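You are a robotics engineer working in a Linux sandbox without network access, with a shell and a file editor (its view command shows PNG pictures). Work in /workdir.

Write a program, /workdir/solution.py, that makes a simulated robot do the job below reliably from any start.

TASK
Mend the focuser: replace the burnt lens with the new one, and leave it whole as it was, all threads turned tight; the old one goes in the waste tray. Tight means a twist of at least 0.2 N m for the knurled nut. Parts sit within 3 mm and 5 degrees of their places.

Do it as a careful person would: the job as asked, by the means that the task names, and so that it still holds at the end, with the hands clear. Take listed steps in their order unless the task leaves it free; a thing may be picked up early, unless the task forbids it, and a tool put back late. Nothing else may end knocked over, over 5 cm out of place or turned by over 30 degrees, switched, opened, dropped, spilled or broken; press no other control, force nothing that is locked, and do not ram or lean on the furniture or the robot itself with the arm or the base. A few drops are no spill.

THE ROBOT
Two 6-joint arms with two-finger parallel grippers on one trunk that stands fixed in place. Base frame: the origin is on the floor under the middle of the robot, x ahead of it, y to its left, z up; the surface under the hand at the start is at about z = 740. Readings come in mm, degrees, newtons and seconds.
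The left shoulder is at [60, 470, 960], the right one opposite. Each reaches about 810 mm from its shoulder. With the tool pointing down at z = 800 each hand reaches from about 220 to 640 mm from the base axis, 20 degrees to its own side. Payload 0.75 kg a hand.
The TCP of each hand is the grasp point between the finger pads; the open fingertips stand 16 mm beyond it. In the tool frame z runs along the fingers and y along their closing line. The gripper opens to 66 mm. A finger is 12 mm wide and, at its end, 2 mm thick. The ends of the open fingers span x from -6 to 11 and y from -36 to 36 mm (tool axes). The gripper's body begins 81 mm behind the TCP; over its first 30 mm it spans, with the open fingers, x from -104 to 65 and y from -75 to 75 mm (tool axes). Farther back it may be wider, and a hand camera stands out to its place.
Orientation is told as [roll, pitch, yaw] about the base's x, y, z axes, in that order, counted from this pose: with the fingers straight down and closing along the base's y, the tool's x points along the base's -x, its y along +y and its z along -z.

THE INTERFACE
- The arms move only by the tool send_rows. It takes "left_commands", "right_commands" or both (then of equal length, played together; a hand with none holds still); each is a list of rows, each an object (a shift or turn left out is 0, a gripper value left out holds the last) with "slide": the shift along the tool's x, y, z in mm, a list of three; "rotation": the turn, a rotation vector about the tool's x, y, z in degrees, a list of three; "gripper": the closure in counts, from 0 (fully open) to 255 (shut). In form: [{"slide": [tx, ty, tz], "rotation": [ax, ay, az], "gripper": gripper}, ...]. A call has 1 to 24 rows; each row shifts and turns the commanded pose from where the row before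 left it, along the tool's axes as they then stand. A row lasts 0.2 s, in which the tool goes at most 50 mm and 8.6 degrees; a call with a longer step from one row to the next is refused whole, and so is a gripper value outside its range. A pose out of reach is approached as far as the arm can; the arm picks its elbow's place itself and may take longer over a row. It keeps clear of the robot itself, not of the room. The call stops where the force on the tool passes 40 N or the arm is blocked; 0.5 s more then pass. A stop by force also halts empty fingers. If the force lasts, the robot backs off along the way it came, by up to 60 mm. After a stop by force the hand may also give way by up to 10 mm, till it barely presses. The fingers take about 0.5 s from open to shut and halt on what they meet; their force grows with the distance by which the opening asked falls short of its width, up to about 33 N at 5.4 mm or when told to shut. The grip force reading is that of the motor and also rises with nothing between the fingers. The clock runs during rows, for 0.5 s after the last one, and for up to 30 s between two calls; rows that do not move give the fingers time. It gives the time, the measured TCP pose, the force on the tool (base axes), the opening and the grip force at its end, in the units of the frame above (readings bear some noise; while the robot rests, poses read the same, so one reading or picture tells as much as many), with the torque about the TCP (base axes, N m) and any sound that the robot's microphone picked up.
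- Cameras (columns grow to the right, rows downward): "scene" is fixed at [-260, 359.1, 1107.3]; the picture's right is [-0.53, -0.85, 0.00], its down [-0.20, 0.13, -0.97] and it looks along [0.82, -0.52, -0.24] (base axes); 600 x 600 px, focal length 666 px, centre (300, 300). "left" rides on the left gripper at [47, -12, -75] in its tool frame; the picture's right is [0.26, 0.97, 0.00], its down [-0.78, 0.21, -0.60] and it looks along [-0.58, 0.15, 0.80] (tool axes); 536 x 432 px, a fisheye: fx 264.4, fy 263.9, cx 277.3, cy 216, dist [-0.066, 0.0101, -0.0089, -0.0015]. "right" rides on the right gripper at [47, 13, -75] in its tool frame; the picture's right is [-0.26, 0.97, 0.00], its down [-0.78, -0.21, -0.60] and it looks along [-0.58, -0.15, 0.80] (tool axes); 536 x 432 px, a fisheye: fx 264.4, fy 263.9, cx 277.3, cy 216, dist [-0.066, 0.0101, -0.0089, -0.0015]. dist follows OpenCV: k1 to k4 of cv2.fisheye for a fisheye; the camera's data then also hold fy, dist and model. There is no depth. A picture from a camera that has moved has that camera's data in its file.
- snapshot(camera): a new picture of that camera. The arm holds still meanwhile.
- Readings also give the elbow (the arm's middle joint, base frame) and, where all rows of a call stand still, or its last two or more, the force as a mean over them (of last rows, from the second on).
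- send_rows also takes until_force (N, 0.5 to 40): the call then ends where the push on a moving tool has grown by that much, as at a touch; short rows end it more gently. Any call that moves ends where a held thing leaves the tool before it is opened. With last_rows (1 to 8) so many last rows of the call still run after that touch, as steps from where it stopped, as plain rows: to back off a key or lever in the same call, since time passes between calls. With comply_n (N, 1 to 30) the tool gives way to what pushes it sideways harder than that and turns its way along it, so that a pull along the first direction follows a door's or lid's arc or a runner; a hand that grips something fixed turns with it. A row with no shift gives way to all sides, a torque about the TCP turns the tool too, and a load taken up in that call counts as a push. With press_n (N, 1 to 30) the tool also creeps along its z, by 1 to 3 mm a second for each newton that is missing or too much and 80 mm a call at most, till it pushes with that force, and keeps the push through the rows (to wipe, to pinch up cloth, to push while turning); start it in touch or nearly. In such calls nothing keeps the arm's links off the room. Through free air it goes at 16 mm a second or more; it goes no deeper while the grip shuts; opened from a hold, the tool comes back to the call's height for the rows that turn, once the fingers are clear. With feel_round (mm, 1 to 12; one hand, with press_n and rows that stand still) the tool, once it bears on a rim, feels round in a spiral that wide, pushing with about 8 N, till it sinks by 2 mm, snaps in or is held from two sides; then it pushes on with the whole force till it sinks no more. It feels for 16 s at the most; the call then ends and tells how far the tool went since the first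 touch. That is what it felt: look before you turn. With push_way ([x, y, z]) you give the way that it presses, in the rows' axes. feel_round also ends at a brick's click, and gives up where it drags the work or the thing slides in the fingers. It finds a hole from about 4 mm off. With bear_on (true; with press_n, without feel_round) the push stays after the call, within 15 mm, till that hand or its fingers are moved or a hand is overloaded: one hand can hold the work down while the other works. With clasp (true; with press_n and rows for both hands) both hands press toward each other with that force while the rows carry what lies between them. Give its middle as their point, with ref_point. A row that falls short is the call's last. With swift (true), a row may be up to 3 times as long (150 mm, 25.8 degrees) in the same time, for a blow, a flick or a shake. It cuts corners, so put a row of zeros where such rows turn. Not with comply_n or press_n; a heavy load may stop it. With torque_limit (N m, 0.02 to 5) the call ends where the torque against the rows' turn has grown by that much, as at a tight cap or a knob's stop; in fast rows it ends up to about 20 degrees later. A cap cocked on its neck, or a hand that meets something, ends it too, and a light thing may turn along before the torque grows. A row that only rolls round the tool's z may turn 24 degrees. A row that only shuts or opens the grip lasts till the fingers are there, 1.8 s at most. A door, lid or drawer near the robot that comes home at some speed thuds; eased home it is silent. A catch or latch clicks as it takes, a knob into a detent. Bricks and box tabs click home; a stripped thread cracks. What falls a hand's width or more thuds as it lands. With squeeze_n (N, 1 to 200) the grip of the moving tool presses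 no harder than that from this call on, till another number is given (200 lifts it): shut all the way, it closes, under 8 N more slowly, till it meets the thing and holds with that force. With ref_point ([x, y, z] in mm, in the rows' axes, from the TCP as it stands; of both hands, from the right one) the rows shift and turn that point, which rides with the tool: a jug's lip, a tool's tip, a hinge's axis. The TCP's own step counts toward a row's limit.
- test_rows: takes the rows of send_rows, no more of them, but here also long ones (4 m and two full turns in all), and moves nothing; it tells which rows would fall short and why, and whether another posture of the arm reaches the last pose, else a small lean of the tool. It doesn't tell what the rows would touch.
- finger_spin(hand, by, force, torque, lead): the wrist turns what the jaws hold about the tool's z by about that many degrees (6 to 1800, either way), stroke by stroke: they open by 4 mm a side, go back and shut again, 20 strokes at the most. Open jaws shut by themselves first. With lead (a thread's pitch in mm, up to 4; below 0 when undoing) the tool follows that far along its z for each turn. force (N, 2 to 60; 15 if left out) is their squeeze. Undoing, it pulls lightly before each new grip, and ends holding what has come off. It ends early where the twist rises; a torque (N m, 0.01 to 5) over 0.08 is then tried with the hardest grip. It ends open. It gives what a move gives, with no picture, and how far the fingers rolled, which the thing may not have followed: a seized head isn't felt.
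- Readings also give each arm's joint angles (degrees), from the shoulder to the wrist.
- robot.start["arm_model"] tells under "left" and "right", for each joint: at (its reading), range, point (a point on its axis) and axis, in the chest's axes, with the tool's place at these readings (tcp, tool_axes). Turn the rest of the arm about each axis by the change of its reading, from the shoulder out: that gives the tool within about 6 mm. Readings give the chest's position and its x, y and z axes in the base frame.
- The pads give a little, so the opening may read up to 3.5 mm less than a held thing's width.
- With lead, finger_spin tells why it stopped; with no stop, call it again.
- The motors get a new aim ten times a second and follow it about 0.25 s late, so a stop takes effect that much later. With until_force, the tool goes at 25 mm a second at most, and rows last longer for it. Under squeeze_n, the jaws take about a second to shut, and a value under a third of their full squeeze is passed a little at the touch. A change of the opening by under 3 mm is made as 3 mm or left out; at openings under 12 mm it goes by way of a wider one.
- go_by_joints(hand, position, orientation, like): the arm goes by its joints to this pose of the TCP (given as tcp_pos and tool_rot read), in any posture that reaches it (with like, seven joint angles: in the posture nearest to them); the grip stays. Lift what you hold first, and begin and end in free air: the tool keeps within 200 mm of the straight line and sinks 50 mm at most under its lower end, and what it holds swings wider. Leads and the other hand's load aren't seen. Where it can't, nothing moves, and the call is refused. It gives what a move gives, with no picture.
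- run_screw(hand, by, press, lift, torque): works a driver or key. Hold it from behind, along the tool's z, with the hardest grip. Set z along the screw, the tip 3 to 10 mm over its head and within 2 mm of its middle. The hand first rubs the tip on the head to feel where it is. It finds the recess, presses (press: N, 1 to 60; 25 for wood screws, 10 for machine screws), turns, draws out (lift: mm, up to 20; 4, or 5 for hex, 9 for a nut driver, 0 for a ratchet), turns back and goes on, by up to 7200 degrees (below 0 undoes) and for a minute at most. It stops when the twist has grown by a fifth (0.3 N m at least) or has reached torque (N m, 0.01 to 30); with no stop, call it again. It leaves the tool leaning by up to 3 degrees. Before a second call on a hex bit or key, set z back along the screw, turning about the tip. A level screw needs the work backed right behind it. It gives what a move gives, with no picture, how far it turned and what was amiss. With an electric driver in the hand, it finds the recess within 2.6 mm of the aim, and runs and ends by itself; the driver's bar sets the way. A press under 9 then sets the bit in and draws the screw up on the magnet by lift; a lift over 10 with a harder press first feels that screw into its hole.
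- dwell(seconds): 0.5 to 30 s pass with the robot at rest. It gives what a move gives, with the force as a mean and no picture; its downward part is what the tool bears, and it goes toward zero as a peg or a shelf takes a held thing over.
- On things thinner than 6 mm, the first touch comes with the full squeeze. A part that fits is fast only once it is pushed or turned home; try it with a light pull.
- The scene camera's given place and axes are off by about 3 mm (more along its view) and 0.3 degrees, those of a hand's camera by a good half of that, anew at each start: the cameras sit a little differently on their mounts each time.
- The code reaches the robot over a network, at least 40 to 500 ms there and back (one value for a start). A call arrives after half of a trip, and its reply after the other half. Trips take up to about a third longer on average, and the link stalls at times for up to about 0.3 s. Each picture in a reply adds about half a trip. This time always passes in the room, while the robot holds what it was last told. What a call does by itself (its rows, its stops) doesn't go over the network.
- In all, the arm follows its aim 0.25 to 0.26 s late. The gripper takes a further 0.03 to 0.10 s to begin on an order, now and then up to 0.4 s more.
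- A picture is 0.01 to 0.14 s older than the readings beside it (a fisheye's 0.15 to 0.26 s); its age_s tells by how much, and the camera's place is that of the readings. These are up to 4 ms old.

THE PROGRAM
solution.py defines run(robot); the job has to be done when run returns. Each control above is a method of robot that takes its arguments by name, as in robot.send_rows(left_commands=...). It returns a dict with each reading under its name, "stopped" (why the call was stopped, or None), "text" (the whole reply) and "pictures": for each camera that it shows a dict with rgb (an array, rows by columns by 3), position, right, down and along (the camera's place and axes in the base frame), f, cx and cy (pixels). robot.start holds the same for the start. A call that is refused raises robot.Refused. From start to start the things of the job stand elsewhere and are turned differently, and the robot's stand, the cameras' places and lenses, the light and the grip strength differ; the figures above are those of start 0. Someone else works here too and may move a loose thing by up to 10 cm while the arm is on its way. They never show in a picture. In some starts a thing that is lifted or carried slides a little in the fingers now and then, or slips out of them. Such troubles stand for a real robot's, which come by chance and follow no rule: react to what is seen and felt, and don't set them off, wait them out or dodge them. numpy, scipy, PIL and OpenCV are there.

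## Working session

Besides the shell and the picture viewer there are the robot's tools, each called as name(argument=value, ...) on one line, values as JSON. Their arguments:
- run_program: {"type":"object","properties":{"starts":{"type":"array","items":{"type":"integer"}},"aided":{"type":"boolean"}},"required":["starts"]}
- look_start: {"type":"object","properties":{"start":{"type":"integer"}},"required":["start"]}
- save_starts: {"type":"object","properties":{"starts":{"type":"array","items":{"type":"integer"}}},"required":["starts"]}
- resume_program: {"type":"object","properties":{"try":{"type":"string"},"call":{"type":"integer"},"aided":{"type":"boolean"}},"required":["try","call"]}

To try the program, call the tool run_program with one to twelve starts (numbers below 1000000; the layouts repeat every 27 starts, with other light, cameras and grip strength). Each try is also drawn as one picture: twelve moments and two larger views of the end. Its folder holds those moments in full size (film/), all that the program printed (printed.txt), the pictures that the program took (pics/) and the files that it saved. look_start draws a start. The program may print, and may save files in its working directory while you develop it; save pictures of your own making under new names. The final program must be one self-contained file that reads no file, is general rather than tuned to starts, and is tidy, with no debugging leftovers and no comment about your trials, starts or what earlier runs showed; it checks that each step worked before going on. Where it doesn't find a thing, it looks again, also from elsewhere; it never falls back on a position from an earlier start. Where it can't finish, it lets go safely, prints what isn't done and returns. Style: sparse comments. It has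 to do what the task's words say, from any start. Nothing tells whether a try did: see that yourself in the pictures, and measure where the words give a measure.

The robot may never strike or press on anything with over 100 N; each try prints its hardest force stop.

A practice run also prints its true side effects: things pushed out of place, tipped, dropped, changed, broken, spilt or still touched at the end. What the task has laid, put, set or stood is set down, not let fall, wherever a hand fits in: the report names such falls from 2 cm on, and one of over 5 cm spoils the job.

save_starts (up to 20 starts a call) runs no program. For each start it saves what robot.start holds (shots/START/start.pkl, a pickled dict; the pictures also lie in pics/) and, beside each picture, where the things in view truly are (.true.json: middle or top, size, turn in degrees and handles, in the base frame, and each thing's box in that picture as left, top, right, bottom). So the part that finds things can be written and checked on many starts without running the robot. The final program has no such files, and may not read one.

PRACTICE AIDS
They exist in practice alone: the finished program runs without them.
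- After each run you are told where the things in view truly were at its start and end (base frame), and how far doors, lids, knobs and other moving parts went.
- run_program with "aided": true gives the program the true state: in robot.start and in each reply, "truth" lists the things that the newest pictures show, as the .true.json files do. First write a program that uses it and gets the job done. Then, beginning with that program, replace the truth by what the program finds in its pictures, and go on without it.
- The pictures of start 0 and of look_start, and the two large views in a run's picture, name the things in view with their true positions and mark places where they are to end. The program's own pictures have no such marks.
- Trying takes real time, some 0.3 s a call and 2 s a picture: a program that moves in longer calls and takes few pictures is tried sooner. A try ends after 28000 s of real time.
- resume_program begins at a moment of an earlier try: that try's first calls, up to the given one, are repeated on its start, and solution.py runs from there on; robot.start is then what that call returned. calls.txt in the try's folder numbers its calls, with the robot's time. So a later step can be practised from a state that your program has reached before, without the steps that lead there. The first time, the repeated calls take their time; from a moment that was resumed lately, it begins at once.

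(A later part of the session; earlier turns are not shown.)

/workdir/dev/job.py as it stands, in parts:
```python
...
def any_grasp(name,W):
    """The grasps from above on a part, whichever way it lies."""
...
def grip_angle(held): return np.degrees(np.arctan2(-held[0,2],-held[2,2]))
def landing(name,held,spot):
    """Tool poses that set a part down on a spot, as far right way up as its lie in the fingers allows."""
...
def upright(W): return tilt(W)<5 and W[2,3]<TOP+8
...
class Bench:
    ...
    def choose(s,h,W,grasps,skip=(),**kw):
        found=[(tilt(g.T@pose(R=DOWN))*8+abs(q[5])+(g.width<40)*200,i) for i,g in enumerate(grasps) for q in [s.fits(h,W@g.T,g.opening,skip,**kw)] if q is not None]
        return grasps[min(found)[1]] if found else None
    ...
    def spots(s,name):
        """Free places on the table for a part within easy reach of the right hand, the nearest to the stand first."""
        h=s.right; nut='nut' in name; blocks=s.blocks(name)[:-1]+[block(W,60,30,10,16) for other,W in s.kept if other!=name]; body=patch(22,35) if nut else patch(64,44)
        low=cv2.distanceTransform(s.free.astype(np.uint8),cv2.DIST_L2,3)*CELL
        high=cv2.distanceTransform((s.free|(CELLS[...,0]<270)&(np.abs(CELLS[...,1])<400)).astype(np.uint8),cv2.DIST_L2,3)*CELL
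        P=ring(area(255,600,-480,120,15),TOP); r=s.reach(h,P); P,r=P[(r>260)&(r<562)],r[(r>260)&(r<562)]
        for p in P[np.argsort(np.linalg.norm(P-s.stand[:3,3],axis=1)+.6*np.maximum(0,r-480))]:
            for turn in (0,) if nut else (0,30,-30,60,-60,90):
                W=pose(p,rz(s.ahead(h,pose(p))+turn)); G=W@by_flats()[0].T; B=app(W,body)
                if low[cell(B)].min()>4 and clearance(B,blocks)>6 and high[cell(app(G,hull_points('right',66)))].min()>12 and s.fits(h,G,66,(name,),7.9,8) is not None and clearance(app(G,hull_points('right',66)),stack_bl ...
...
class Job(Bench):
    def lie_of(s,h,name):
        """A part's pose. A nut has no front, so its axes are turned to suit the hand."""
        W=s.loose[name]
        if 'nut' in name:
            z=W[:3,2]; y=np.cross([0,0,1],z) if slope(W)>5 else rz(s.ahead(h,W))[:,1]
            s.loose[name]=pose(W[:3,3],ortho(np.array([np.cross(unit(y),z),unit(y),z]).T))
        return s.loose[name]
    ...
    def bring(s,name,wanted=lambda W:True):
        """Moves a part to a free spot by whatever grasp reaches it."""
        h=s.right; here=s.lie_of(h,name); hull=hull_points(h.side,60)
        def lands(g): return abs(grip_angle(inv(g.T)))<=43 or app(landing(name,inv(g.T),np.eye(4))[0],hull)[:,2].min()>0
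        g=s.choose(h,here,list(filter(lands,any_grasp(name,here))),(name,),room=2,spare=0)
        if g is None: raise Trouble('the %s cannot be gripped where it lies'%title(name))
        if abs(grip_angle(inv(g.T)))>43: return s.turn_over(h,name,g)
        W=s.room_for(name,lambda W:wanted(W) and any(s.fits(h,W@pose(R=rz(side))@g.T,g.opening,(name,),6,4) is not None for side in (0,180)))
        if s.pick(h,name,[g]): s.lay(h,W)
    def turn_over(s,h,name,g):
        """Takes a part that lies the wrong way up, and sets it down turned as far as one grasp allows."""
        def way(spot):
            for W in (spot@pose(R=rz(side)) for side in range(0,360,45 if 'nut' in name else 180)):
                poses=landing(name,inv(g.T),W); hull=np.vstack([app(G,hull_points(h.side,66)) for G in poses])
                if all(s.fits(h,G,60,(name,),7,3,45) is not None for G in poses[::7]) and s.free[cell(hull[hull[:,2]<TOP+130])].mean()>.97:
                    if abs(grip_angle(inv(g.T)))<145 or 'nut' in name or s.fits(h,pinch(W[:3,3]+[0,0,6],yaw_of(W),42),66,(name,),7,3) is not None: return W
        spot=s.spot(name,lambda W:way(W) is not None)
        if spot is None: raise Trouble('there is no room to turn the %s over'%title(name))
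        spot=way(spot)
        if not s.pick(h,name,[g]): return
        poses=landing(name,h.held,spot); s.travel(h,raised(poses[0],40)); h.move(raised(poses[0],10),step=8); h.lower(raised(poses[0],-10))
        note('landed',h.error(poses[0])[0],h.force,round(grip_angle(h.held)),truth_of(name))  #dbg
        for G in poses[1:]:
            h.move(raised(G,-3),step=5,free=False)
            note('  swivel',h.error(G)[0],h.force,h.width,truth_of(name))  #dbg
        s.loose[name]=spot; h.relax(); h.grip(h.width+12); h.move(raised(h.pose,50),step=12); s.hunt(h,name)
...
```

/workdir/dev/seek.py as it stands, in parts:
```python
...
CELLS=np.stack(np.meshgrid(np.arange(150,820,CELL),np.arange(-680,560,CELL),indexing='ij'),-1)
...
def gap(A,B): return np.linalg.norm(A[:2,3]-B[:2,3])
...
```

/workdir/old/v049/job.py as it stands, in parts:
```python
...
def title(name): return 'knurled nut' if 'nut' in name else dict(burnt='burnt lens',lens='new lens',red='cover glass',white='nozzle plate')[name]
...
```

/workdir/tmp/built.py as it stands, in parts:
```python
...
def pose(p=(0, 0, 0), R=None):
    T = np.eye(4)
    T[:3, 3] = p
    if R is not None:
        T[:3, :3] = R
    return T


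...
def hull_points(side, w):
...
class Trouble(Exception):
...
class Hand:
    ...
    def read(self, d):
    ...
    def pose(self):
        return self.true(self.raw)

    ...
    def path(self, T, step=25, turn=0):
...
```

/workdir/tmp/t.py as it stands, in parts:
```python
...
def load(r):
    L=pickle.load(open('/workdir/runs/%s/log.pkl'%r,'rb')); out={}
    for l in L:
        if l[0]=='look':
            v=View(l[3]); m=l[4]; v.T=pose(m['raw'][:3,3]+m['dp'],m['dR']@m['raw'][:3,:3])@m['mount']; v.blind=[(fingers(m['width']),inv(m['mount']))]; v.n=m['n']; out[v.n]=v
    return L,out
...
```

run_program(starts=[126853,18,22,26,12,20,2,8,11,24,3,14], aided=true)

```text
start 126853: the program ran to its end; ended at 1053 s after 684 calls; force stops 0; side effects: none; picture: runs/060_start126853/film.png
truly, at the start (base frame, mm): service stand middle [484.0, -212.0, 797.0], turned -39.0 degrees; collimator middle [484.0, -212.0, 766.0], turned -39.0 degrees; spacer block middle [484.0, -212.0, 785.0], turned -39.0 degrees; lens middle [623.0, -283.0, 748.0], turned -72.0 degrees; cover glass middle [484.0, -212.0, 820.0], turned -39.0 degrees; nozzle plate middle [484.0, -212.0, 843.0], turned -39.0 degrees; knurled nut middle [448.0, -183.0, 847.0], turned -39.0 degrees; knurled nut middle [520.0, -241.0, 847.0], turned -39.0 degrees; burnt lens middle [484.0, -212.0, 804.0], turned -39.0 degrees; waste tray top [510.0, 180.0, 744.0], turned -90.0 degrees; cylinder barrel middle [245.0, 240.0, 765.0], turned -81.0 degrees; waste tray middle [510.0, 180.0, 755.0], turned -90.0 degrees
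truly, at the end (base frame, mm): service stand middle [484.0, -214.0, 797.0], turned -41.0 degrees; collimator middle [483.0, -214.0, 766.0], turned -41.0 degrees; spacer block middle [484.0, -214.0, 785.0], turned -41.0 degrees; lens middle [483.0, -214.0, 804.0], turned -41.0 degrees; cover glass middle [484.0, -214.0, 820.0], turned -41.0 degrees; nozzle plate middle [484.0, -214.0, 843.0], turned -41.0 degrees; knurled nut middle [449.0, -184.0, 847.0], turned -38.0 degrees; knurled nut middle [519.0, -244.0, 847.0], turned -41.0 degrees; burnt lens middle [510.0, 174.0, 752.0], turned 86.0 degrees; waste tray top [510.0, 180.0, 744.0], turned -90.0 degrees; cylinder barrel middle [245.0, 240.0, 765.0], turned -81.0 degrees; waste tray middle [510.0, 180.0, 755.0], turned -90.0 degrees
The focuser is mended.
wall 14:08 1267

start 18: the program ran to its end; ended at 1296 s after 925 calls; force stops 0; side effects: none; picture: runs/060_start18/film.png
truly, at the start (base frame, mm): service stand middle [413.0, 18.0, 797.0], turned -45.0 degrees; collimator middle [413.0, 18.0, 766.0], turned -45.0 degrees; spacer block middle [413.0, 18.0, 785.0], turned -45.0 degrees; lens middle [606.0, -375.0, 748.0], turned -87.0 degrees; cover glass middle [413.0, 18.0, 820.0], turned -45.0 degrees; nozzle plate middle [413.0, 18.0, 843.0], turned -45.0 degrees; knurled nut middle [380.0, 50.0, 847.0], turned -45.0 degrees; knurled nut middle [446.0, -14.0, 847.0], turned -45.0 degrees; burnt lens middle [413.0, 18.0, 804.0], turned -45.0 degrees; waste tray top [510.0, 280.0, 744.0], turned -90.0 degrees; cylinder barrel middle [245.0, 340.0, 765.0], turned -81.0 degrees; waste tray middle [510.0, 280.0, 755.0], turned -90.0 degrees; leaflet middle [739.0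, 14.0, 873.0], turned -98.0 degrees
truly, at the end (base frame, mm): service stand middle [413.0, 15.0, 797.0], turned -45.0 degrees; collimator middle [413.0, 16.0, 766.0], turned -45.0 degrees; spacer block middle [413.0, 16.0, 785.0], turned -45.0 degrees; lens middle [413.0, 16.0, 804.0], turned -45.0 degrees; cover glass middle [413.0, 16.0, 820.0], turned -45.0 degrees; nozzle plate middle [413.0, 16.0, 843.0], turned -44.0 degrees; knurled nut middle [380.0, 48.0, 847.0], turned -39.0 degrees; knurled nut middle [446.0, -17.0, 847.0], turned -52.0 degrees; burnt lens middle [513.0, 291.0, 752.0], turned -87.0 degrees; waste tray top [510.0, 280.0, 744.0], turned -90.0 degrees; cylinder barrel middle [245.0, 340.0, 765.0], turned -81.0 degrees; waste tray middle [510.0, 280.0, 755.0], turned -90.0 degrees
Setback: the cover glass slipped out of the fingers
The focuser is mended.
wall 14:08 1868

start 22: the program ran to its end; ended at 1016 s after 759 calls; force stops 0; side effects: none; picture: runs/060_start22/film.png
truly, at the start (base frame, mm): service stand middle [450.0, -100.0, 797.0], turned -90.0 degrees; collimator middle [450.0, -99.0, 766.0], turned -90.0 degrees; spacer block middle [450.0, -99.0, 785.0], turned -90.0 degrees; lens middle [512.0, -298.0, 748.0], turned -62.0 degrees; cover glass middle [450.0, -99.0, 820.0], turned -90.0 degrees; nozzle plate middle [450.0, -99.0, 843.0], turned -90.0 degrees; knurled nut middle [450.0, -54.0, 847.0], turned -90.0 degrees; knurled nut middle [450.0, -146.0, 847.0], turned -90.0 degrees; burnt lens middle [450.0, -99.0, 804.0], turned -90.0 degrees; waste tray top [510.0, 280.0, 744.0], turned -90.0 degrees; cylinder barrel middle [245.0, 340.0, 765.0], turned -81.0 degrees; waste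 tray middle [510.0, 280.0, 755.0], turned -90.0 degrees
truly, at the end (base frame, mm): service stand middle [450.0, -100.0, 797.0], turned -90.0 degrees; collimator middle [450.0, -100.0, 766.0], turned -90.0 degrees; spacer block middle [450.0, -100.0, 785.0], turned -90.0 degrees; lens middle [450.0, -100.0, 804.0], turned -90.0 degrees; cover glass middle [450.0, -100.0, 820.0], turned -90.0 degrees; nozzle plate middle [449.0, -101.0, 843.0], turned -90.0 degrees; knurled nut middle [450.0, -54.0, 847.0], turned -79.0 degrees; knurled nut middle [450.0, -146.0, 847.0], turned -88.0 degrees; burnt lens middle [514.0, 286.0, 752.0], turned -89.0 degrees; waste tray top [510.0, 280.0, 744.0], turned -90.0 degrees; cylinder barrel middle [245.0, 340.0, 765.0], turned -81.0 degrees; waste tray middle [510.0, 280.0, 755.0], turned -90.0 degrees
The focuser is mended.
wall 14:08 1320

start 26: the program ran to its end; ended at 2355 s after 1166 calls; force stops 0; side effects: none; picture: runs/060_start26/film.png
truly, at the start (base frame, mm): service stand middle [373.0, -84.0, 797.0], turned -15.0 degrees; collimator middle [373.0, -84.0, 766.0], turned -15.0 degrees; spacer block middle [373.0, -84.0, 785.0], turned -15.0 degrees; lens middle [499.0, -144.0, 748.0], turned -56.0 degrees; cover glass middle [373.0, -84.0, 820.0], turned -15.0 degrees; nozzle plate middle [373.0, -84.0, 843.0], turned -15.0 degrees; knurled nut middle [329.0, -72.0, 847.0], turned -15.0 degrees; knurled nut middle [418.0, -96.0, 847.0], turned -15.0 degrees; burnt lens middle [373.0, -84.0, 804.0], turned -15.0 degrees; waste tray top [492.0, 181.0, 744.0], turned 40.0 degrees; waste tray middle [492.0, 181.0, 755.0], turned 40.0 degrees; cylinder barrel middle [245.0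, 390.0, 765.0], turned -81.0 degrees; leaflet middle [754.0, 158.0, 873.0], turned -89.0 degrees
truly, at the end (base frame, mm): service stand middle [373.0, -86.0, 797.0], turned -14.0 degrees; collimator middle [372.0, -86.0, 766.0], turned -13.0 degrees; spacer block middle [372.0, -86.0, 785.0], turned -13.0 degrees; lens middle [373.0, -86.0, 804.0], turned -14.0 degrees; cover glass middle [373.0, -87.0, 820.0], turned -14.0 degrees; nozzle plate middle [373.0, -87.0, 843.0], turned 166.0 degrees; knurled nut middle [328.0, -76.0, 847.0], turned 167.0 degrees; knurled nut middle [418.0, -97.0, 847.0], turned -16.0 degrees; burnt lens middle [492.0, 172.0, 752.0], turned -141.0 degrees; waste tray top [492.0, 181.0, 744.0], turned 40.0 degrees; cylinder barrel middle [245.0, 390.0, 765.0], turned -81.0 degrees; waste tray middle [492.0, 181.0, 755.0], turned 40.0 degrees
Setback: the nozzle plate slipped out of the fingers
Setback: the nozzle plate could not be picked up
Setback: the nozzle plate could not be picked up
Setback: the nozzle plate slipped out of the fingers
Setback: the knurled nut slipped out of the fingers
The focuser is mended.
wall 14:08 3192

start 12: the program ran to its end; ended at 1236 s after 698 calls; force stops 0; side effects: none; picture: runs/060_start12/film.png
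truly, at the start (base frame, mm): service stand middle [377.0, -162.0, 797.0], turned -27.0 degrees; collimator middle [377.0, -162.0, 766.0], turned -27.0 degrees; spacer block middle [377.0, -162.0, 785.0], turned -27.0 degrees; lens middle [597.0, -252.0, 748.0], turned -70.0 degrees; cover glass middle [377.0, -162.0, 820.0], turned -27.0 degrees; nozzle plate middle [377.0, -162.0, 843.0], turned -27.0 degrees; knurled nut middle [336.0, -141.0, 847.0], turned -27.0 degrees; knurled nut middle [418.0, -183.0, 847.0], turned -27.0 degrees; burnt lens middle [377.0, -162.0, 804.0], turned -27.0 degrees; waste tray top [564.0, 84.0, 744.0], turned 154.0 degrees; waste tray middle [564.0, 84.0, 755.0], turned 154.0 degrees; cylinder barrel middle [295.0, 290.0, 765.0], turned -81.0 degrees
truly, at the end (base frame, mm): service stand middle [376.0, -164.0, 797.0], turned -29.0 degrees; collimator middle [376.0, -163.0, 766.0], turned -29.0 degrees; spacer block middle [376.0, -163.0, 785.0], turned -29.0 degrees; lens middle [376.0, -164.0, 804.0], turned -29.0 degrees; cover glass middle [377.0, -163.0, 820.0], turned -29.0 degrees; nozzle plate middle [377.0, -163.0, 843.0], turned -29.0 degrees; knurled nut middle [336.0, -142.0, 847.0], turned -24.0 degrees; knurled nut middle [417.0, -186.0, 847.0], turned -33.0 degrees; burnt lens middle [567.0, 83.0, 752.0], turned 155.0 degrees; waste tray top [564.0, 84.0, 744.0], turned 154.0 degrees; cylinder barrel middle [295.0, 290.0, 765.0], turned -81.0 degrees
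The focuser is mended.
wall 14:08 1461

start 20: the program ran to its end; ended at 1080 s after 712 calls; force stops 0; side effects: none; picture: runs/060_start20/film.png
truly, at the start (base frame, mm): service stand middle [403.0, -197.0, 797.0], turned -30.0 degrees; collimator middle [403.0, -197.0, 766.0], turned -30.0 degrees; spacer block middle [403.0, -197.0, 785.0], turned -30.0 degrees; lens middle [606.0, -332.0, 748.0], turned -74.0 degrees; cover glass middle [403.0, -197.0, 820.0], turned -30.0 degrees; nozzle plate middle [403.0, -197.0, 843.0], turned -30.0 degrees; knurled nut middle [363.0, -174.0, 847.0], turned -30.0 degrees; knurled nut middle [443.0, -220.0, 847.0], turned -30.0 degrees; burnt lens middle [403.0, -197.0, 804.0], turned -30.0 degrees; waste tray top [510.0, 180.0, 744.0], turned -90.0 degrees; cylinder barrel middle [245.0, 240.0, 765.0], turned -81.0 degrees; waste tray middle [510.0, 180.0, 755.0], turned -90.0 degrees
truly, at the end (base frame, mm): service stand middle [403.0, -198.0, 797.0], turned -31.0 degrees; collimator middle [402.0, -198.0, 766.0], turned -31.0 degrees; spacer block middle [403.0, -198.0, 785.0], turned -31.0 degrees; lens middle [402.0, -198.0, 804.0], turned -31.0 degrees; cover glass middle [402.0, -198.0, 820.0], turned -31.0 degrees; nozzle plate middle [403.0, -198.0, 843.0], turned -31.0 degrees; knurled nut middle [363.0, -174.0, 847.0], turned -18.0 degrees; knurled nut middle [442.0, -222.0, 847.0], turned -30.0 degrees; burnt lens middle [512.0, 181.0, 752.0], turned -88.0 degrees; waste tray top [510.0, 180.0, 744.0], turned -90.0 degrees; cylinder barrel middle [245.0, 240.0, 765.0], turned -81.0 degrees; waste tray middle [510.0, 180.0, 755.0], turned -90.0 degrees
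The focuser is mended.
wall 14:08 1314

start 2: the program ran to its end; ended at 1203 s after 855 calls; force stops 0; side effects: none; picture: runs/060_start2/film.png
truly, at the start (base frame, mm): service stand middle [457.0, -66.0, 797.0], turned -54.0 degrees; collimator middle [457.0, -66.0, 766.0], turned -54.0 degrees; spacer block middle [457.0, -66.0, 785.0], turned -54.0 degrees; lens middle [644.0, -437.0, 748.0], turned -85.0 degrees; cover glass middle [457.0, -66.0, 820.0], turned -54.0 degrees; nozzle plate middle [457.0, -66.0, 843.0], turned -54.0 degrees; knurled nut middle [430.0, -29.0, 847.0], turned -54.0 degrees; knurled nut middle [484.0, -103.0, 847.0], turned -54.0 degrees; burnt lens middle [457.0, -66.0, 804.0], turned -54.0 degrees; waste tray top [560.0, 180.0, 744.0], turned -90.0 degrees; cylinder barrel middle [295.0, 240.0, 765.0], turned -81.0 degrees; waste tray middle [560.0, 180.0, 755.0], turned -90.0 degrees
truly, at the end (base frame, mm): service stand middle [459.0, -68.0, 797.0], turned -55.0 degrees; collimator middle [458.0, -67.0, 766.0], turned -55.0 degrees; spacer block middle [459.0, -67.0, 785.0], turned -55.0 degrees; lens middle [458.0, -67.0, 804.0], turned -55.0 degrees; cover glass middle [459.0, -67.0, 820.0], turned -55.0 degrees; nozzle plate middle [458.0, -67.0, 843.0], turned -55.0 degrees; knurled nut middle [432.0, -30.0, 847.0], turned -77.0 degrees; knurled nut middle [485.0, -106.0, 847.0], turned -53.0 degrees; burnt lens middle [565.0, 178.0, 752.0], turned -91.0 degrees; waste tray top [560.0, 180.0, 744.0], turned -90.0 degrees; cylinder barrel middle [295.0, 240.0, 765.0], turned -81.0 degrees
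Setback: the knurled nut slipped out of the fingers
The focuser is mended.
wall 14:08 1589

start 8: the program ran to its end; ended at 1129 s after 874 calls; force stops 0; side effects: none; picture: runs/060_start8/film.png
truly, at the start (base frame, mm): service stand middle [465.0, 53.0, 797.0], turned -66.0 degrees; collimator middle [465.0, 53.0, 766.0], turned -66.0 degrees; spacer block middle [465.0, 53.0, 785.0], turned -66.0 degrees; lens middle [649.0, -141.0, 748.0], turned -68.0 degrees; cover glass middle [464.0, 53.0, 820.0], turned -66.0 degrees; nozzle plate middle [464.0, 53.0, 843.0], turned -66.0 degrees; knurled nut middle [446.0, 95.0, 847.0], turned -66.0 degrees; knurled nut middle [483.0, 11.0, 847.0], turned -66.0 degrees; burnt lens middle [465.0, 53.0, 804.0], turned -66.0 degrees; waste tray top [510.0, 280.0, 744.0], turned -90.0 degrees; cylinder barrel middle [245.0, 340.0, 765.0], turned -81.0 degrees; waste tray middle [510.0, 280.0, 755.0], turned -90.0 degrees
truly, at the end (base frame, mm): service stand middle [472.0, 55.0, 797.0], turned -67.0 degrees; collimator middle [472.0, 56.0, 766.0], turned -67.0 degrees; spacer block middle [472.0, 55.0, 785.0], turned -67.0 degrees; lens middle [472.0, 55.0, 804.0], turned 112.0 degrees; cover glass middle [473.0, 56.0, 820.0], turned -67.0 degrees; nozzle plate middle [473.0, 56.0, 843.0], turned -68.0 degrees; knurled nut middle [455.0, 98.0, 847.0], turned -71.0 degrees; knurled nut middle [490.0, 13.0, 847.0], turned -67.0 degrees; burnt lens middle [516.0, 286.0, 752.0], turned -88.0 degrees; cylinder barrel middle [245.0, 340.0, 765.0], turned -81.0 degrees; waste tray middle [510.0, 280.0, 755.0], turned -90.0 degrees
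Setback: the stand is lost from sight
The focuser is mended.
wall 14:08 1665

start 11: the program ran to its end; ended at 1032 s after 802 calls; force stops 0; side effects: none; picture: runs/060_start11/film.png
truly, at the start (base frame, mm): service stand middle [496.0, -114.0, 797.0], turned -27.0 degrees; collimator middle [496.0, -114.0, 766.0], turned -27.0 degrees; spacer block middle [496.0, -114.0, 785.0], turned -27.0 degrees; lens middle [686.0, -358.0, 748.0], turned -69.0 degrees; cover glass middle [496.0, -114.0, 820.0], turned -27.0 degrees; nozzle plate middle [496.0, -114.0, 843.0], turned -27.0 degrees; knurled nut middle [456.0, -93.0, 847.0], turned -27.0 degrees; knurled nut middle [537.0, -135.0, 847.0], turned -27.0 degrees; burnt lens middle [496.0, -114.0, 804.0], turned -27.0 degrees; waste tray top [560.0, 180.0, 744.0], turned -90.0 degrees; cylinder barrel middle [295.0, 240.0, 765.0], turned -81.0 degrees; waste tray middle [560.0, 180.0, 755.0], turned -90.0 degrees
truly, at the end (base frame, mm): service stand middle [493.0, -117.0, 797.0], turned -28.0 degrees; collimator middle [492.0, -117.0, 766.0], turned -28.0 degrees; spacer block middle [492.0, -117.0, 785.0], turned -28.0 degrees; lens middle [493.0, -117.0, 804.0], turned -28.0 degrees; cover glass middle [493.0, -117.0, 820.0], turned -28.0 degrees; nozzle plate middle [492.0, -117.0, 843.0], turned -28.0 degrees; knurled nut middle [452.0, -96.0, 847.0], turned -22.0 degrees; knurled nut middle [533.0, -139.0, 847.0], turned -24.0 degrees; burnt lens middle [564.0, 186.0, 752.0], turned 91.0 degrees; waste tray top [560.0, 180.0, 744.0], turned -90.0 degrees; cylinder barrel middle [295.0, 240.0, 765.0], turned -81.0 degrees; waste tray middle [560.0, 180.0, 755.0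], turned -90.0 degrees
The focuser is mended.
wall 14:08 1332

start 24: the program ran to its end; ended at 1151 s after 715 calls; force stops 0; side effects: none; picture: runs/060_start24/film.png
truly, at the start (base frame, mm): service stand middle [350.0, 11.0, 797.0], turned -41.0 degrees; collimator middle [350.0, 12.0, 766.0], turned -41.0 degrees; spacer block middle [350.0, 12.0, 785.0], turned -41.0 degrees; lens middle [624.0, -334.0, 748.0], turned -70.0 degrees; cover glass middle [350.0, 11.0, 820.0], turned -41.0 degrees; nozzle plate middle [350.0, 11.0, 843.0], turned -41.0 degrees; knurled nut middle [315.0, 42.0, 847.0], turned -41.0 degrees; knurled nut middle [384.0, -19.0, 847.0], turned -41.0 degrees; burnt lens middle [350.0, 12.0, 804.0], turned -41.0 degrees; waste tray top [510.0, 230.0, 744.0], turned -90.0 degrees; cylinder barrel middle [245.0, 290.0, 765.0], turned -81.0 degrees; waste tray middle [510.0, 230.0, 755.0], turned -90.0 degrees; leaflet middle [731.0, -7.0, 873.0], turned -92.0 degrees
truly, at the end (base frame, mm): service stand middle [449.0, -92.0, 797.0], turned -40.0 degrees; collimator middle [449.0, -92.0, 766.0], turned -40.0 degrees; spacer block middle [449.0, -92.0, 785.0], turned -40.0 degrees; lens middle [449.0, -92.0, 804.0], turned -39.0 degrees; cover glass middle [449.0, -92.0, 820.0], turned -40.0 degrees; nozzle plate middle [449.0, -91.0, 843.0], turned -40.0 degrees; knurled nut middle [269.0, -72.0, 747.0], turned -152.0 degrees; knurled nut middle [282.0, -40.0, 752.0], turned -91.0 degrees; burnt lens middle [345.0, -161.0, 748.0], turned -41.0 degrees; waste tray top [510.0, 230.0, 744.0], turned -90.0 degrees; cylinder barrel middle [245.0, 290.0, 765.0], turned -81.0 degrees; waste tray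 middle [510.0, 230.0, 755.0], turned -90.0 degrees
Setback: the knurled nut slipped out of the fingers
Setback: the knurled nut cannot be gripped where it lies
Setback: the knurled nut cannot be gripped where it lies
Setback: the knurled nut cannot be gripped where it lies
Setback: the knurled nut cannot be gripped where it lies
Setback: the knurled nut cannot be gripped where it lies
Setback: the knurled nut cannot be gripped where it lies
Setback: the knurled nut cannot be gripped where it lies
Setback: the knurled nut cannot be gripped where it lies
Not done: the burnt lens is not in the waste tray; the nuts are not both tight; the stand is not back in its place
wall 14:08 1485

start 3: the program ran to its end; ended at 1245 s after 865 calls; force stops 0; side effects: none; picture: runs/060_start3/film.png
truly, at the start (base frame, mm): service stand middle [493.0, -136.0, 804.0], turned -16.0 degrees; collimator middle [491.0, -140.0, 773.0], turned -16.0 degrees; spacer block middle [492.0, -138.0, 792.0], turned -16.0 degrees; lens middle [515.0, -236.0, 748.0], turned -59.0 degrees; cover glass middle [493.0, -133.0, 827.0], turned -16.0 degrees; nozzle plate middle [494.0, -130.0, 850.0], turned -16.0 degrees; knurled nut middle [450.0, -116.0, 854.0], turned -16.0 degrees; knurled nut middle [539.0, -142.0, 854.0], turned -16.0 degrees; burnt lens middle [493.0, -135.0, 811.0], turned -16.0 degrees; waste tray top [572.0, 118.0, 744.0], turned -39.0 degrees; waste tray middle [572.0, 118.0, 755.0], turned -39.0 degrees; cylinder barrel middle [295.0, 390.0, 765.0], turned -81.0 degrees
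truly, at the end (base frame, mm): service stand middle [488.0, -140.0, 797.0], turned -14.0 degrees; collimator middle [488.0, -140.0, 766.0], turned -14.0 degrees; spacer block middle [488.0, -140.0, 785.0], turned -14.0 degrees; lens middle [487.0, -140.0, 804.0], turned -14.0 degrees; cover glass middle [487.0, -140.0, 820.0], turned -14.0 degrees; nozzle plate middle [487.0, -140.0, 843.0], turned -14.0 degrees; knurled nut middle [443.0, -129.0, 847.0], turned -9.0 degrees; knurled nut middle [533.0, -151.0, 847.0], turned -10.0 degrees; burnt lens middle [579.0, 104.0, 752.0], turned 139.0 degrees; waste tray top [572.0, 118.0, 744.0], turned -39.0 degrees; cylinder barrel middle [295.0, 390.0, 765.0], turned -81.0 degrees
0 [-66 155] 51 1.0 [S 497,-70 y-16 t0 L 63,-155 z0 y-43 t0] 94.9
The focuser is mended.
wall 14:08 1680

start 14: the program ran to its end; ended at 810 s after 386 calls; force stops 0; side effects: none; picture: runs/060_start14/film.png
truly, at the start (base frame, mm): service stand middle [490.0, -66.0, 797.0], turned -96.0 degrees; collimator middle [490.0, -66.0, 766.0], turned -96.0 degrees; spacer block middle [490.0, -66.0, 785.0], turned -96.0 degrees; lens middle [536.0, -308.0, 748.0], turned -106.0 degrees; cover glass middle [490.0, -66.0, 820.0], turned -96.0 degrees; nozzle plate middle [490.0, -66.0, 843.0], turned -96.0 degrees; knurled nut middle [495.0, -20.0, 847.0], turned -96.0 degrees; knurled nut middle [485.0, -112.0, 847.0], turned -96.0 degrees; burnt lens middle [490.0, -66.0, 804.0], turned -96.0 degrees; waste tray top [610.0, 230.0, 744.0], turned -90.0 degrees; cylinder barrel middle [345.0, 290.0, 765.0], turned -81.0 degrees; waste tray middle [610.0, 230.0, 755.0], turned -90.0 degrees
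truly, at the end (base frame, mm): service stand middle [436.0, -123.0, 797.0], turned -99.0 degrees; collimator middle [436.0, -123.0, 766.0], turned -99.0 degrees; spacer block middle [436.0, -123.0, 785.0], turned -99.0 degrees; lens middle [536.0, -308.0, 748.0], turned -106.0 degrees; cover glass middle [436.0, -123.0, 820.0], turned -99.0 degrees; nozzle plate middle [281.0, -157.0, 754.0], turned 116.0 degrees; knurled nut middle [312.0, -115.0, 747.0], turned 145.0 degrees; knurled nut middle [402.0, -256.0, 747.0], turned 121.0 degrees; burnt lens middle [436.0, -123.0, 804.0], turned -99.0 degrees; waste tray top [610.0, 230.0, 744.0], turned -90.0 degrees; cylinder barrel middle [345.0, 290.0, 765.0], turned -81.0 degrees
spill 70 fell 281,-157,754 y116 t138 -> TROUBLE the nozzle plate cannot be gripped where it lies; TROUBLE the nozzle plate cannot be gripped where it lies; TROUBLE the nozzle plate cannot be gripped where it lies; CAP
wall 14:08 1111
```

```bash
cd /workdir; grep -v "    see \|  lower\|  like\|  take\|  turned" runs/060_start24/notes.txt | awk '/spot nut/||/picked nut/||/put nut/||f{print} /TROUBLE/{f=1}' | cut -c1-200 | head -24; echo; grep -B7 -A3 "TROUBLE" runs/060_start8/notes.txt | cut -c1-170; echo; grep -v "    see \|  lower\|  like\|  take\|  turned\|on posts\|hunt white\|swivel" runs/060_start26/notes.txt | awk '/TROUBLE/{f=1} f' | cut -c1-170 | head -50; echo; grep -h "slip on" runs/060_*/notes.txt | wc -l;  grep -c "slip on" runs/060_*/notes.txt | tr '\n' ' '; grep -h "calibrated" runs/060_start126853/notes.txt
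```

```text
146/29 spot nut -1 [300. -45.] 61 seen 1.0 taken 0.0
240/39 put nut -1 [ 0.62 -1.03  1.1 ] [-2.5 -5.5  9.7]
245/40 spot nut 1 [270. -75.] 62 seen 0.97 taken 0.0
337/50 put nut 1 [-0.74 -0.76  0.75] [-1.8 -6.  10.1]
619/87 picked nut -1 [ 0.67 -0.6  -1.12] 23.5
626/88 hunt nut -1 
628/89 hunt nut -1 
630/90 on posts? nut -1 2.1 False
630/90 hunt nut -1 0.78 281,-46,752 t90 | 0.74 282,-46,752 t90 | 0.71 277,-47,752 t90 | 0.67 277,-44,752 t89 | 0.65 278,-44,751 t90
632/91 hunted nut -1 0.78 [281.49 -46.83 752.32] 90 88 [([269.0, -72.0, 747.0], -152.0, 0), ([282.0, -40.0, 752.0], -91.0, 90)]
632/91   rolled 0.9 [281.49 -45.33 752.3 ] 180 [([269.0, -72.0, 747.0], -152.0, 0), ([282.0, -40.0, 752.0], -91.0, 90)]
632/91 TROUBLE the knurled nut cannot be gripped where it lies
637/92 hunt nut -1 
639/93 hunt nut -1 
641/94 on posts? nut -1 2.06 False
641/94 hunt nut -1 0.76 277,-48,752 t90 | 0.72 276,-47,752 t89 | 0.68 281,-46,752 t90 | 0.65 278,-44,752 t90 | 0.59 280,-51,752 t90
643/95 hunted nut -1 0.75 [277.67 -48.   752.4 ] 90 -93 [([269.0, -72.0, 747.0], -152.0, 0), ([282.0, -40.0, 752.0], -91.0, 90)]
643/95   rolled 0.88 [282.17 -45.   752.3 ] 180 [([269.0, -72.0, 747.0], -152.0, 0), ([282.0, -40.0, 752.0], -91.0, 90)]
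643/95 TROUBLE the knurled nut cannot be gripped where it lies
648/96 hunt nut -1 
650/97 hunt nut -1 
652/98 on posts? nut -1 2.05 False
652/98 hunt nut -1 0.77 281,-47,752 t90 | 0.76 278,-48,752 t89 | 0.71 277,-47,752 t90 | 0.70 280,-46,752 t90 | 0.68 281,-48,752 t89
654/99 hunted nut -1 0.8 [278.11 -47.82 752.39] 90 74 [([269.0, -72.0, 747.0], -152.0, 0), ([282.0, -40.0, 752.0], -91.0, 90)]

739/104   take [-0.35 -0.18 -0.97] 23.1 rise 1.8 0.59 [848.0, 847.0]
740/104    ! ['stopped in row 20 (right hand): the torque grew by the amount asked; the commanded pose is now the measured on']
740/104   turned 262 [-0.01  0.01 -0.24]
750/104    ! ['stopped in row 3 (right hand): the held thing left the tool; the commanded pose is now the measured one']
755/104 tighten [ 0.    0.31  0.31  0.33  0.07  0.07  0.17  0.23  0.3   0.08  0.01  0.01  0.02 -0.02  0.02  0.01] 145
757/104    ! ['stopped in row 6 (right hand): the torque grew by the amount asked; the commanded pose is now the measured one']
758/105     see stand 0.15 [ 438.69 -103.43  739.22] 115.4 tilt [-0.06 -0.01] moved [-11.37  -2.37  -0.16]
758/105 TROUBLE the stand is lost from sight
765/106     see stand 0.8 [446.24 -99.92 739.45] 115.4 tilt [0.04 0.  ] moved [-3.81  1.13  0.07]
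769/107     see stand 0.73 [ 446.48 -100.04  739.34] 115.5 tilt [-0.04 -0.1 ] moved [ 0.24 -0.12 -0.11]
769/107     see nut 0.67 [426.61 -58.84 840.21] 115.5 tilt [-0.04 -0.1 ] moved [ 0.01 -0.14 -0.12]

260/44 TROUBLE the nozzle plate slipped out of the fingers
272/48 hunted white 0.99 [ 345.2  -162.73  833.81] 174 165 [([343.0, -162.0, 843.0], -14.0, 0)]
274/49 spot white [ 405. -315.] 84 seen 1.0 taken 0.0
284/51 picked white [-0.05  0.26  1.07] 47.2
295/52 landed [-1.95  0.41 -0.35] [-6.2 -0.3  9.9] 138 [([415.0, -292.0, 794.0], -102.0, 111)]
315/56 hunted white 0.89 [ 393.45 -328.53  760.55] 163 70 [([405.0, -329.0, 754.0], -109.0, 138)]
318/57 spot white [ 405. -315.] 84 seen 0.33 taken 0.08
320/58 spot white [ 510. -255.] -34 seen 1.0 taken 0.0
337/64 hunted white 0.85 [ 393.31 -328.99  761.52] 163 71 [([405.0, -329.0, 754.0], -109.0, 138)]
355/70 hunted white 0.87 [ 393.49 -328.83  759.09] 162 70 [([405.0, -329.0, 754.0], -109.0, 138)]
373/76 hunted white 0.99 [ 398.88 -327.99  759.84] 140 71 [([405.0, -329.0, 754.0], -109.0, 138)]
373/76 TROUBLE the nozzle plate could not be picked up
386/80 hunted white 0.88 [ 393.6  -329.76  759.48] 166 70 [([405.0, -329.0, 754.0], -109.0, 138)]
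389/81 spot white [ 510. -255.] -34 seen 1.0 taken 0.0
405/87 hunted white 0.88 [ 393.34 -329.06  759.63] 162 70 [([405.0, -329.0, 754.0], -109.0, 138)]
423/93 hunted white 0.88 [ 393.75 -329.16  758.43] 162 70 [([405.0, -329.0, 754.0], -109.0, 138)]
441/99 hunted white 0.89 [ 393.34 -328.9   759.71] 162 71 [([405.0, -329.0, 754.0], -109.0, 138)]
446/100 TROUBLE the nozzle plate could not be picked up
459/104 hunted white 0.99 [ 399.17 -330.85  760.2 ] 139 70 [([405.0, -329.0, 754.0], -109.0, 138)]
462/105 spot white [ 510. -255.] -4 seen 1.0 taken 0.0
476/107 missed white [-1.96  0.91 -8.04] 56.0
488/109 picked white [-2.42  0.18 -2.48] 49.3
497/110 landed [-2.94 -1.19  0.01] [-4.8 -2.1  2.6] 151 [([513.0, -254.0, 756.0], -179.0, 172)]
515/117 hunted white 0.45 [ 507.33 -133.54  760.06] 0 104 [([512.0, -242.0, 754.0], -177.0, 138)]
519/119 hunted white 0.49 [ 524.02 -140.73  774.91] 114 119 [([512.0, -242.0, 754.0], -177.0, 138)]
523/121 hunted white 0.97 [ 509.16 -241.57  764.63] 137 2 [([512.0, -242.0, 754.0], -177.0, 138)]
525/122 spot white [ 510. -255.] -4 seen 0.38 taken 0.0
537/124 picked white [-2.31 -1.18 -2.74] 48.6
547/125 landed [-1.35 -0.99 -0.89] [-5.5 -3.3  6.6] -152 [([511.0, -257.0, 756.0], 172.0, 173)]
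565/132 hunted white 0.5 [ 507.27 -127.61  760.05] 0 96 [([513.0, -246.0, 754.0], 178.0, 138)]
571/135 hunted white 0.99 [ 512.84 -242.01  758.74] 138 -3 [([513.0, -246.0, 754.0], 178.0, 138)]
573/136 spot white [ 510. -255.] -4 seen 0.38 taken 0.0
586/138 picked white [-2.04 -1.59 -3.34] 48.3
589/139    ! ['stopped in row 4 (right hand): the held thing left the tool; the commanded pose is now the measured one']
589/139 TROUBLE the nozzle plate slipped out of the fingers
602/143 hunted white 1.04 [ 508.56 -331.33  747.09] 0 7 [([511.0, -331.0, 755.0], -172.0, 0)]
605/144 spot red [ 330. -390.] -43 seen 1.0 taken 0.0
616/146   lift [ 0.2 -0.7  9.6] [ 1.2  2.4 -6.9]
617/146   lift [ 0.2 -0.9 26.6] [ 1.5  1.6 -6.1]
618/146   lift [-0.7 -1.3 42.3] [-0.1 -0.6 -5.6]
619/146   lift [-1.7  0.  57.1] [ 1.   0.9 -4.8]
629/147 put red [-0.65  0.25  0.25] [-6.9 -4.3 21.1]
635/148 spot burnt [300. -30.] 1 seen 1.0 taken 0.0
648/150   lift [ 0.   0.2 12.5] [ 0.  -0.4 -6.1]
649/150   lift [-0.8 -0.1 28.5] [-0.3 -0.8 -5.3]
650/150   lift [-0.7  0.6 42.1] [ 0.1  0.2 -4.7]
651/150   lift [-0.3 -0.3 55.1] [-1.1  1.8 -5. ]
652/150   lift [ 0.6 -1.5 70.4] [-0.5  1.1 -5.1]
662/151 put burnt [ 0.25 -1.49  0.75] [-4.9 -8.8  9.3]
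679/155 seek lens 1.78 (array([ 485.74, -199.54,  738.67]), 121, 0)

70
runs/060_start11/notes.txt:6 runs/060_start12/notes.txt:7 runs/060_start126853/notes.txt:5 runs/060_start14/notes.txt:0 runs/060_start18/notes.txt:15 runs/060_start2/notes.txt:5 runs/060_start20/notes.txt:5 runs/060_start22/notes.txt:6 runs/060_start24/notes.txt:4 runs/060_start26/notes.txt:5 runs/060_start3/notes.txt:6 runs/060_start8/notes.txt:6 23/11 calibrated [ 2.3   2.79  0.25 -0.07  0.  ] [   1.03  484.86 -210.24  740.  ] [-0.  0.] 140.8 18.7
```

```bash
cd /workdir; cat > tmp/t10.py <<'E'
import sys;sys.path[:0]=['/workdir/dev']
import job
from job import *
class R: start=pickle.load(open('/workdir/shots/24/start.pkl','rb'))
j=Job(R()); h=j.right; j.tray=pose([510,230,740],rz(90)); j.stand=pose([449,-92,740],rz(-40)); j.stack=['blue','green','lens','red','white']; j.nuts={}
def grips(h,name,W):
    j.loose[name]=W; here=j.lie_of(h,name); hull=hull_points(h.side,60)
    def lands(g): return abs(grip_angle(inv(g.T)))<=43 or app(landing(name,inv(g.T),np.eye(4))[0],hull)[:,2].min()>0
    return j.choose(h,here,list(filter(lands,any_grasp(name,here))),(name,),room=2,spare=0) is not None
for P in (187,0):
    job.PLINTH=P
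    for p in ((282,-40),(300,-40),(320,-40),(270,-150),(300,-150),(330,-200),(270,-250)):
        j.loose={'nut 1':pose([269,-72,740])} if p==(282,-40) else {}
        print(P,p,[''.join('#' if grips(hh,'nut -1',pose([*p,752],rz(a)@ry(90))@pose([0,0,-7])) else '.' for a in range(0,360,30)) for hh in (j.right,j.left)],flush=True)
E
timeout 280 python3 tmp/t10.py
```

```text
187 (282, -40) ['.####..####.', '.####..###..']
187 (300, -40) ['############', '############']
187 (320, -40) ['############', '############']
187 (270, -150) ['############', '..##........']
187 (300, -150) ['############', '...##.......']
187 (330, -200) ['############', '....#.......']
187 (270, -250) ['############', '............']
0 (282, -40) ['.####..####.', '.####..###..']
0 (300, -40) ['############', '############']
0 (320, -40) ['############', '############']
0 (270, -150) ['############', '..###.......']
0 (300, -150) ['############', '...##.......']
0 (330, -200) ['############', '....#.......']
0 (270, -250) ['############', '............']
```

```bash
cd /workdir; mkdir -p old/v060; cp dev/*.py old/v060/; python3 - <<'E'
def edit(p,pairs):
    s=open(p).read()
    for a,b in pairs:
        assert s.count(a)==1,(a,s.count(a)); s=s.replace(a,b)
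    open(p,'w').write(s)
edit('dev/job.py',[
("+.6*np.maximum(0,r-480))]:","+.6*np.maximum(0,r-480)+np.maximum(0,330-P[:,0]))]:"),
("""        if g is None: raise Trouble('the %s cannot be gripped where it lies'%title(name))
""","""        if g is None: return s.clear_round(name)
"""),
("""    def turn_over(s,h,name,g):""","""    def clear_round(s,name):
        \"\"\"Moves away a neighbour that may keep the hand from a part.\"\"\"
        here=s.loose[name]
        for other,W in s.loose.items():
            if other!=name and gap(W,here)<110 and upright(W) and s.choose(s.right,W,any_grasp(other,W),(other,),room=2,spare=0):
                return s.bring(other,lambda spot:gap(spot,here)>150)
        raise Trouble('the %s cannot be gripped where it lies'%title(name))
    def turn_over(s,h,name,g):"""),
])
E
cat > tmp/t11.py <<'E'
import sys;sys.path[:0]=['/workdir/dev']
import job,hand
from job import *
hand.note=job.note=lambda *a,**k:None
class R: start=pickle.load(open('/workdir/shots/24/start.pkl','rb'))
j=Job(R()); h=j.right; j.tray=pose([510,230,740],rz(90)); j.stand=pose([449,-92,740],rz(-40)); j.stack=['blue','green','lens','red','white']; j.nuts={}
j.free[(CELLS[...,0]>235)&(CELLS[...,0]<680)&(CELLS[...,1]>-520)&(CELLS[...,1]<300)]=True
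j.spot=lambda name,wanted=lambda W:True:next(filter(wanted,j.spots(name)),None)
j.pick=lambda h,name,g:(print('pick',name),setattr(h,'holds',name),True)[-1]
j.lay=lambda h,W:(print('lay',I(W[:3,3])),j.loose.update({h.holds:W}))
j.turn_over=lambda h,name,g:print('turn over',name,round(grip_angle(inv(g.T))))
j.loose={'nut 1':pose([269,-72,740]),'burnt':pose([345,-161,740],rz(-41)),'nut -1':pose([281.5,-45,752],rz(180)@ry(90))@pose([0,0,-7])}
for i in range(3):
    try: j.bring('nut -1')
    except Trouble as e: print(e)
j.loose={}; print([I(W[:2,3]).tolist() for W,_ in zip(j.spots('nut 1'),range(5))])
E
timeout 120 python3 tmp/t11.py; cat > solution.py <<'E'
import sys;sys.path[:0]=['/workdir/dev','/workdir/tmp']
from exp import *
def run(robot): print(open('/workdir/tmp/draws.txt').read()[:10])
E
```

```text
pick nut 1
lay [ 450 -225  740]
turn over nut -1 -90
turn over nut -1 -90
[[450, -225], [435, -225], [360, -210], [450, -240], [330, -180]]
```

run_program(starts=[4], aided=true)

```text
start 4: the program ran to its end; ended at 0 s after 0 calls; force stops 0; side effects: none; picture: runs/061_start4/film.png
truly, at the start (base frame, mm): service stand middle [468.0, -157.0, 797.0], turned -120.0 degrees; collimator middle [468.0, -157.0, 766.0], turned -120.0 degrees; spacer block middle [468.0, -157.0, 785.0], turned -120.0 degrees; lens middle [438.0, -326.0, 748.0], turned -88.0 degrees; cover glass middle [468.0, -157.0, 820.0], turned -120.0 degrees; nozzle plate middle [468.0, -157.0, 843.0], turned -120.0 degrees; knurled nut middle [491.0, -117.0, 847.0], turned -120.0 degrees; knurled nut middle [445.0, -197.0, 847.0], turned -120.0 degrees; burnt lens middle [468.0, -157.0, 804.0], turned -120.0 degrees; waste tray top [510.0, 180.0, 744.0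], turned -90.0 degrees; cylinder barrel middle [245.0, 240.0, 765.0], turned -81.0 degrees; waste tray middle [510.0, 180.0, 755.0], turned -90.0 degrees
truly, at the end (base frame, mm): service stand middle [468.0, -157.0, 797.0], turned -120.0 degrees; collimator middle [468.0, -157.0, 766.0], turned -120.0 degrees; spacer block middle [468.0, -157.0, 785.0], turned -120.0 degrees; lens middle [438.0, -326.0, 748.0], turned -88.0 degrees; cover glass middle [468.0, -157.0, 820.0], turned -120.0 degrees; nozzle plate middle [468.0, -157.0, 843.0], turned -120.0 degrees; knurled nut middle [491.0, -117.0, 847.0], turned -120.0 degrees; knurled nut middle [445.0, -197.0, 847.0], turned -120.0 degrees; burnt lens middle [468.0, -157.0, 804.0], turned -120.0 degrees; waste tray top [510.0, 180.0, 744.0], turned -90.0 degrees; cylinder barrel middle [245.0, 240.0, 765.0], turned -81.0 degrees; waste tray middle [510.0, 180.0, 755.0], turned -90.0 degrees
[126853, 3
```

```bash
cd /workdir && python3 tools/build.py | grep -v unread; wc -l solution.py; python3 -c "import solution; print('ok', solution.run)"; grep -n -E "truth|open\(|note\(|pickle|import " solution.py | head -40
```

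```text
unused: []
2438 lines
2438 solution.py
ok <function run at 0x7f0f34831620>
2:from collections import namedtuple
3:from itertools import chain, product
5:import cv2
6:import numpy as np
7:from scipy.optimize import least_squares
8:from scipy.spatial import cKDTree
9:from scipy.spatial.transform import Rotation
```

```bash
cd /workdir && cat tmp/draws.txt; ls; ls dev; ls old
```

```text
[126853, 350141, 909316, 790934, 510858, 298488, 983097, 721419, 936685, 575281, 907888, 541807]
dev
old
pics
runs
shots
solution.py
start0
tmp
tools
__pycache__
dbg.py
hand.py
job.py
kin.py
models.py
seek.py
vis.py
common_old.py
dbg.py
hand.py
hand_046.py
hand_v3.py
job.py
job_046.py
job_v3.py
kin.py
models.py
v049
v050
v052
v054
v058
v060
vis.py
```

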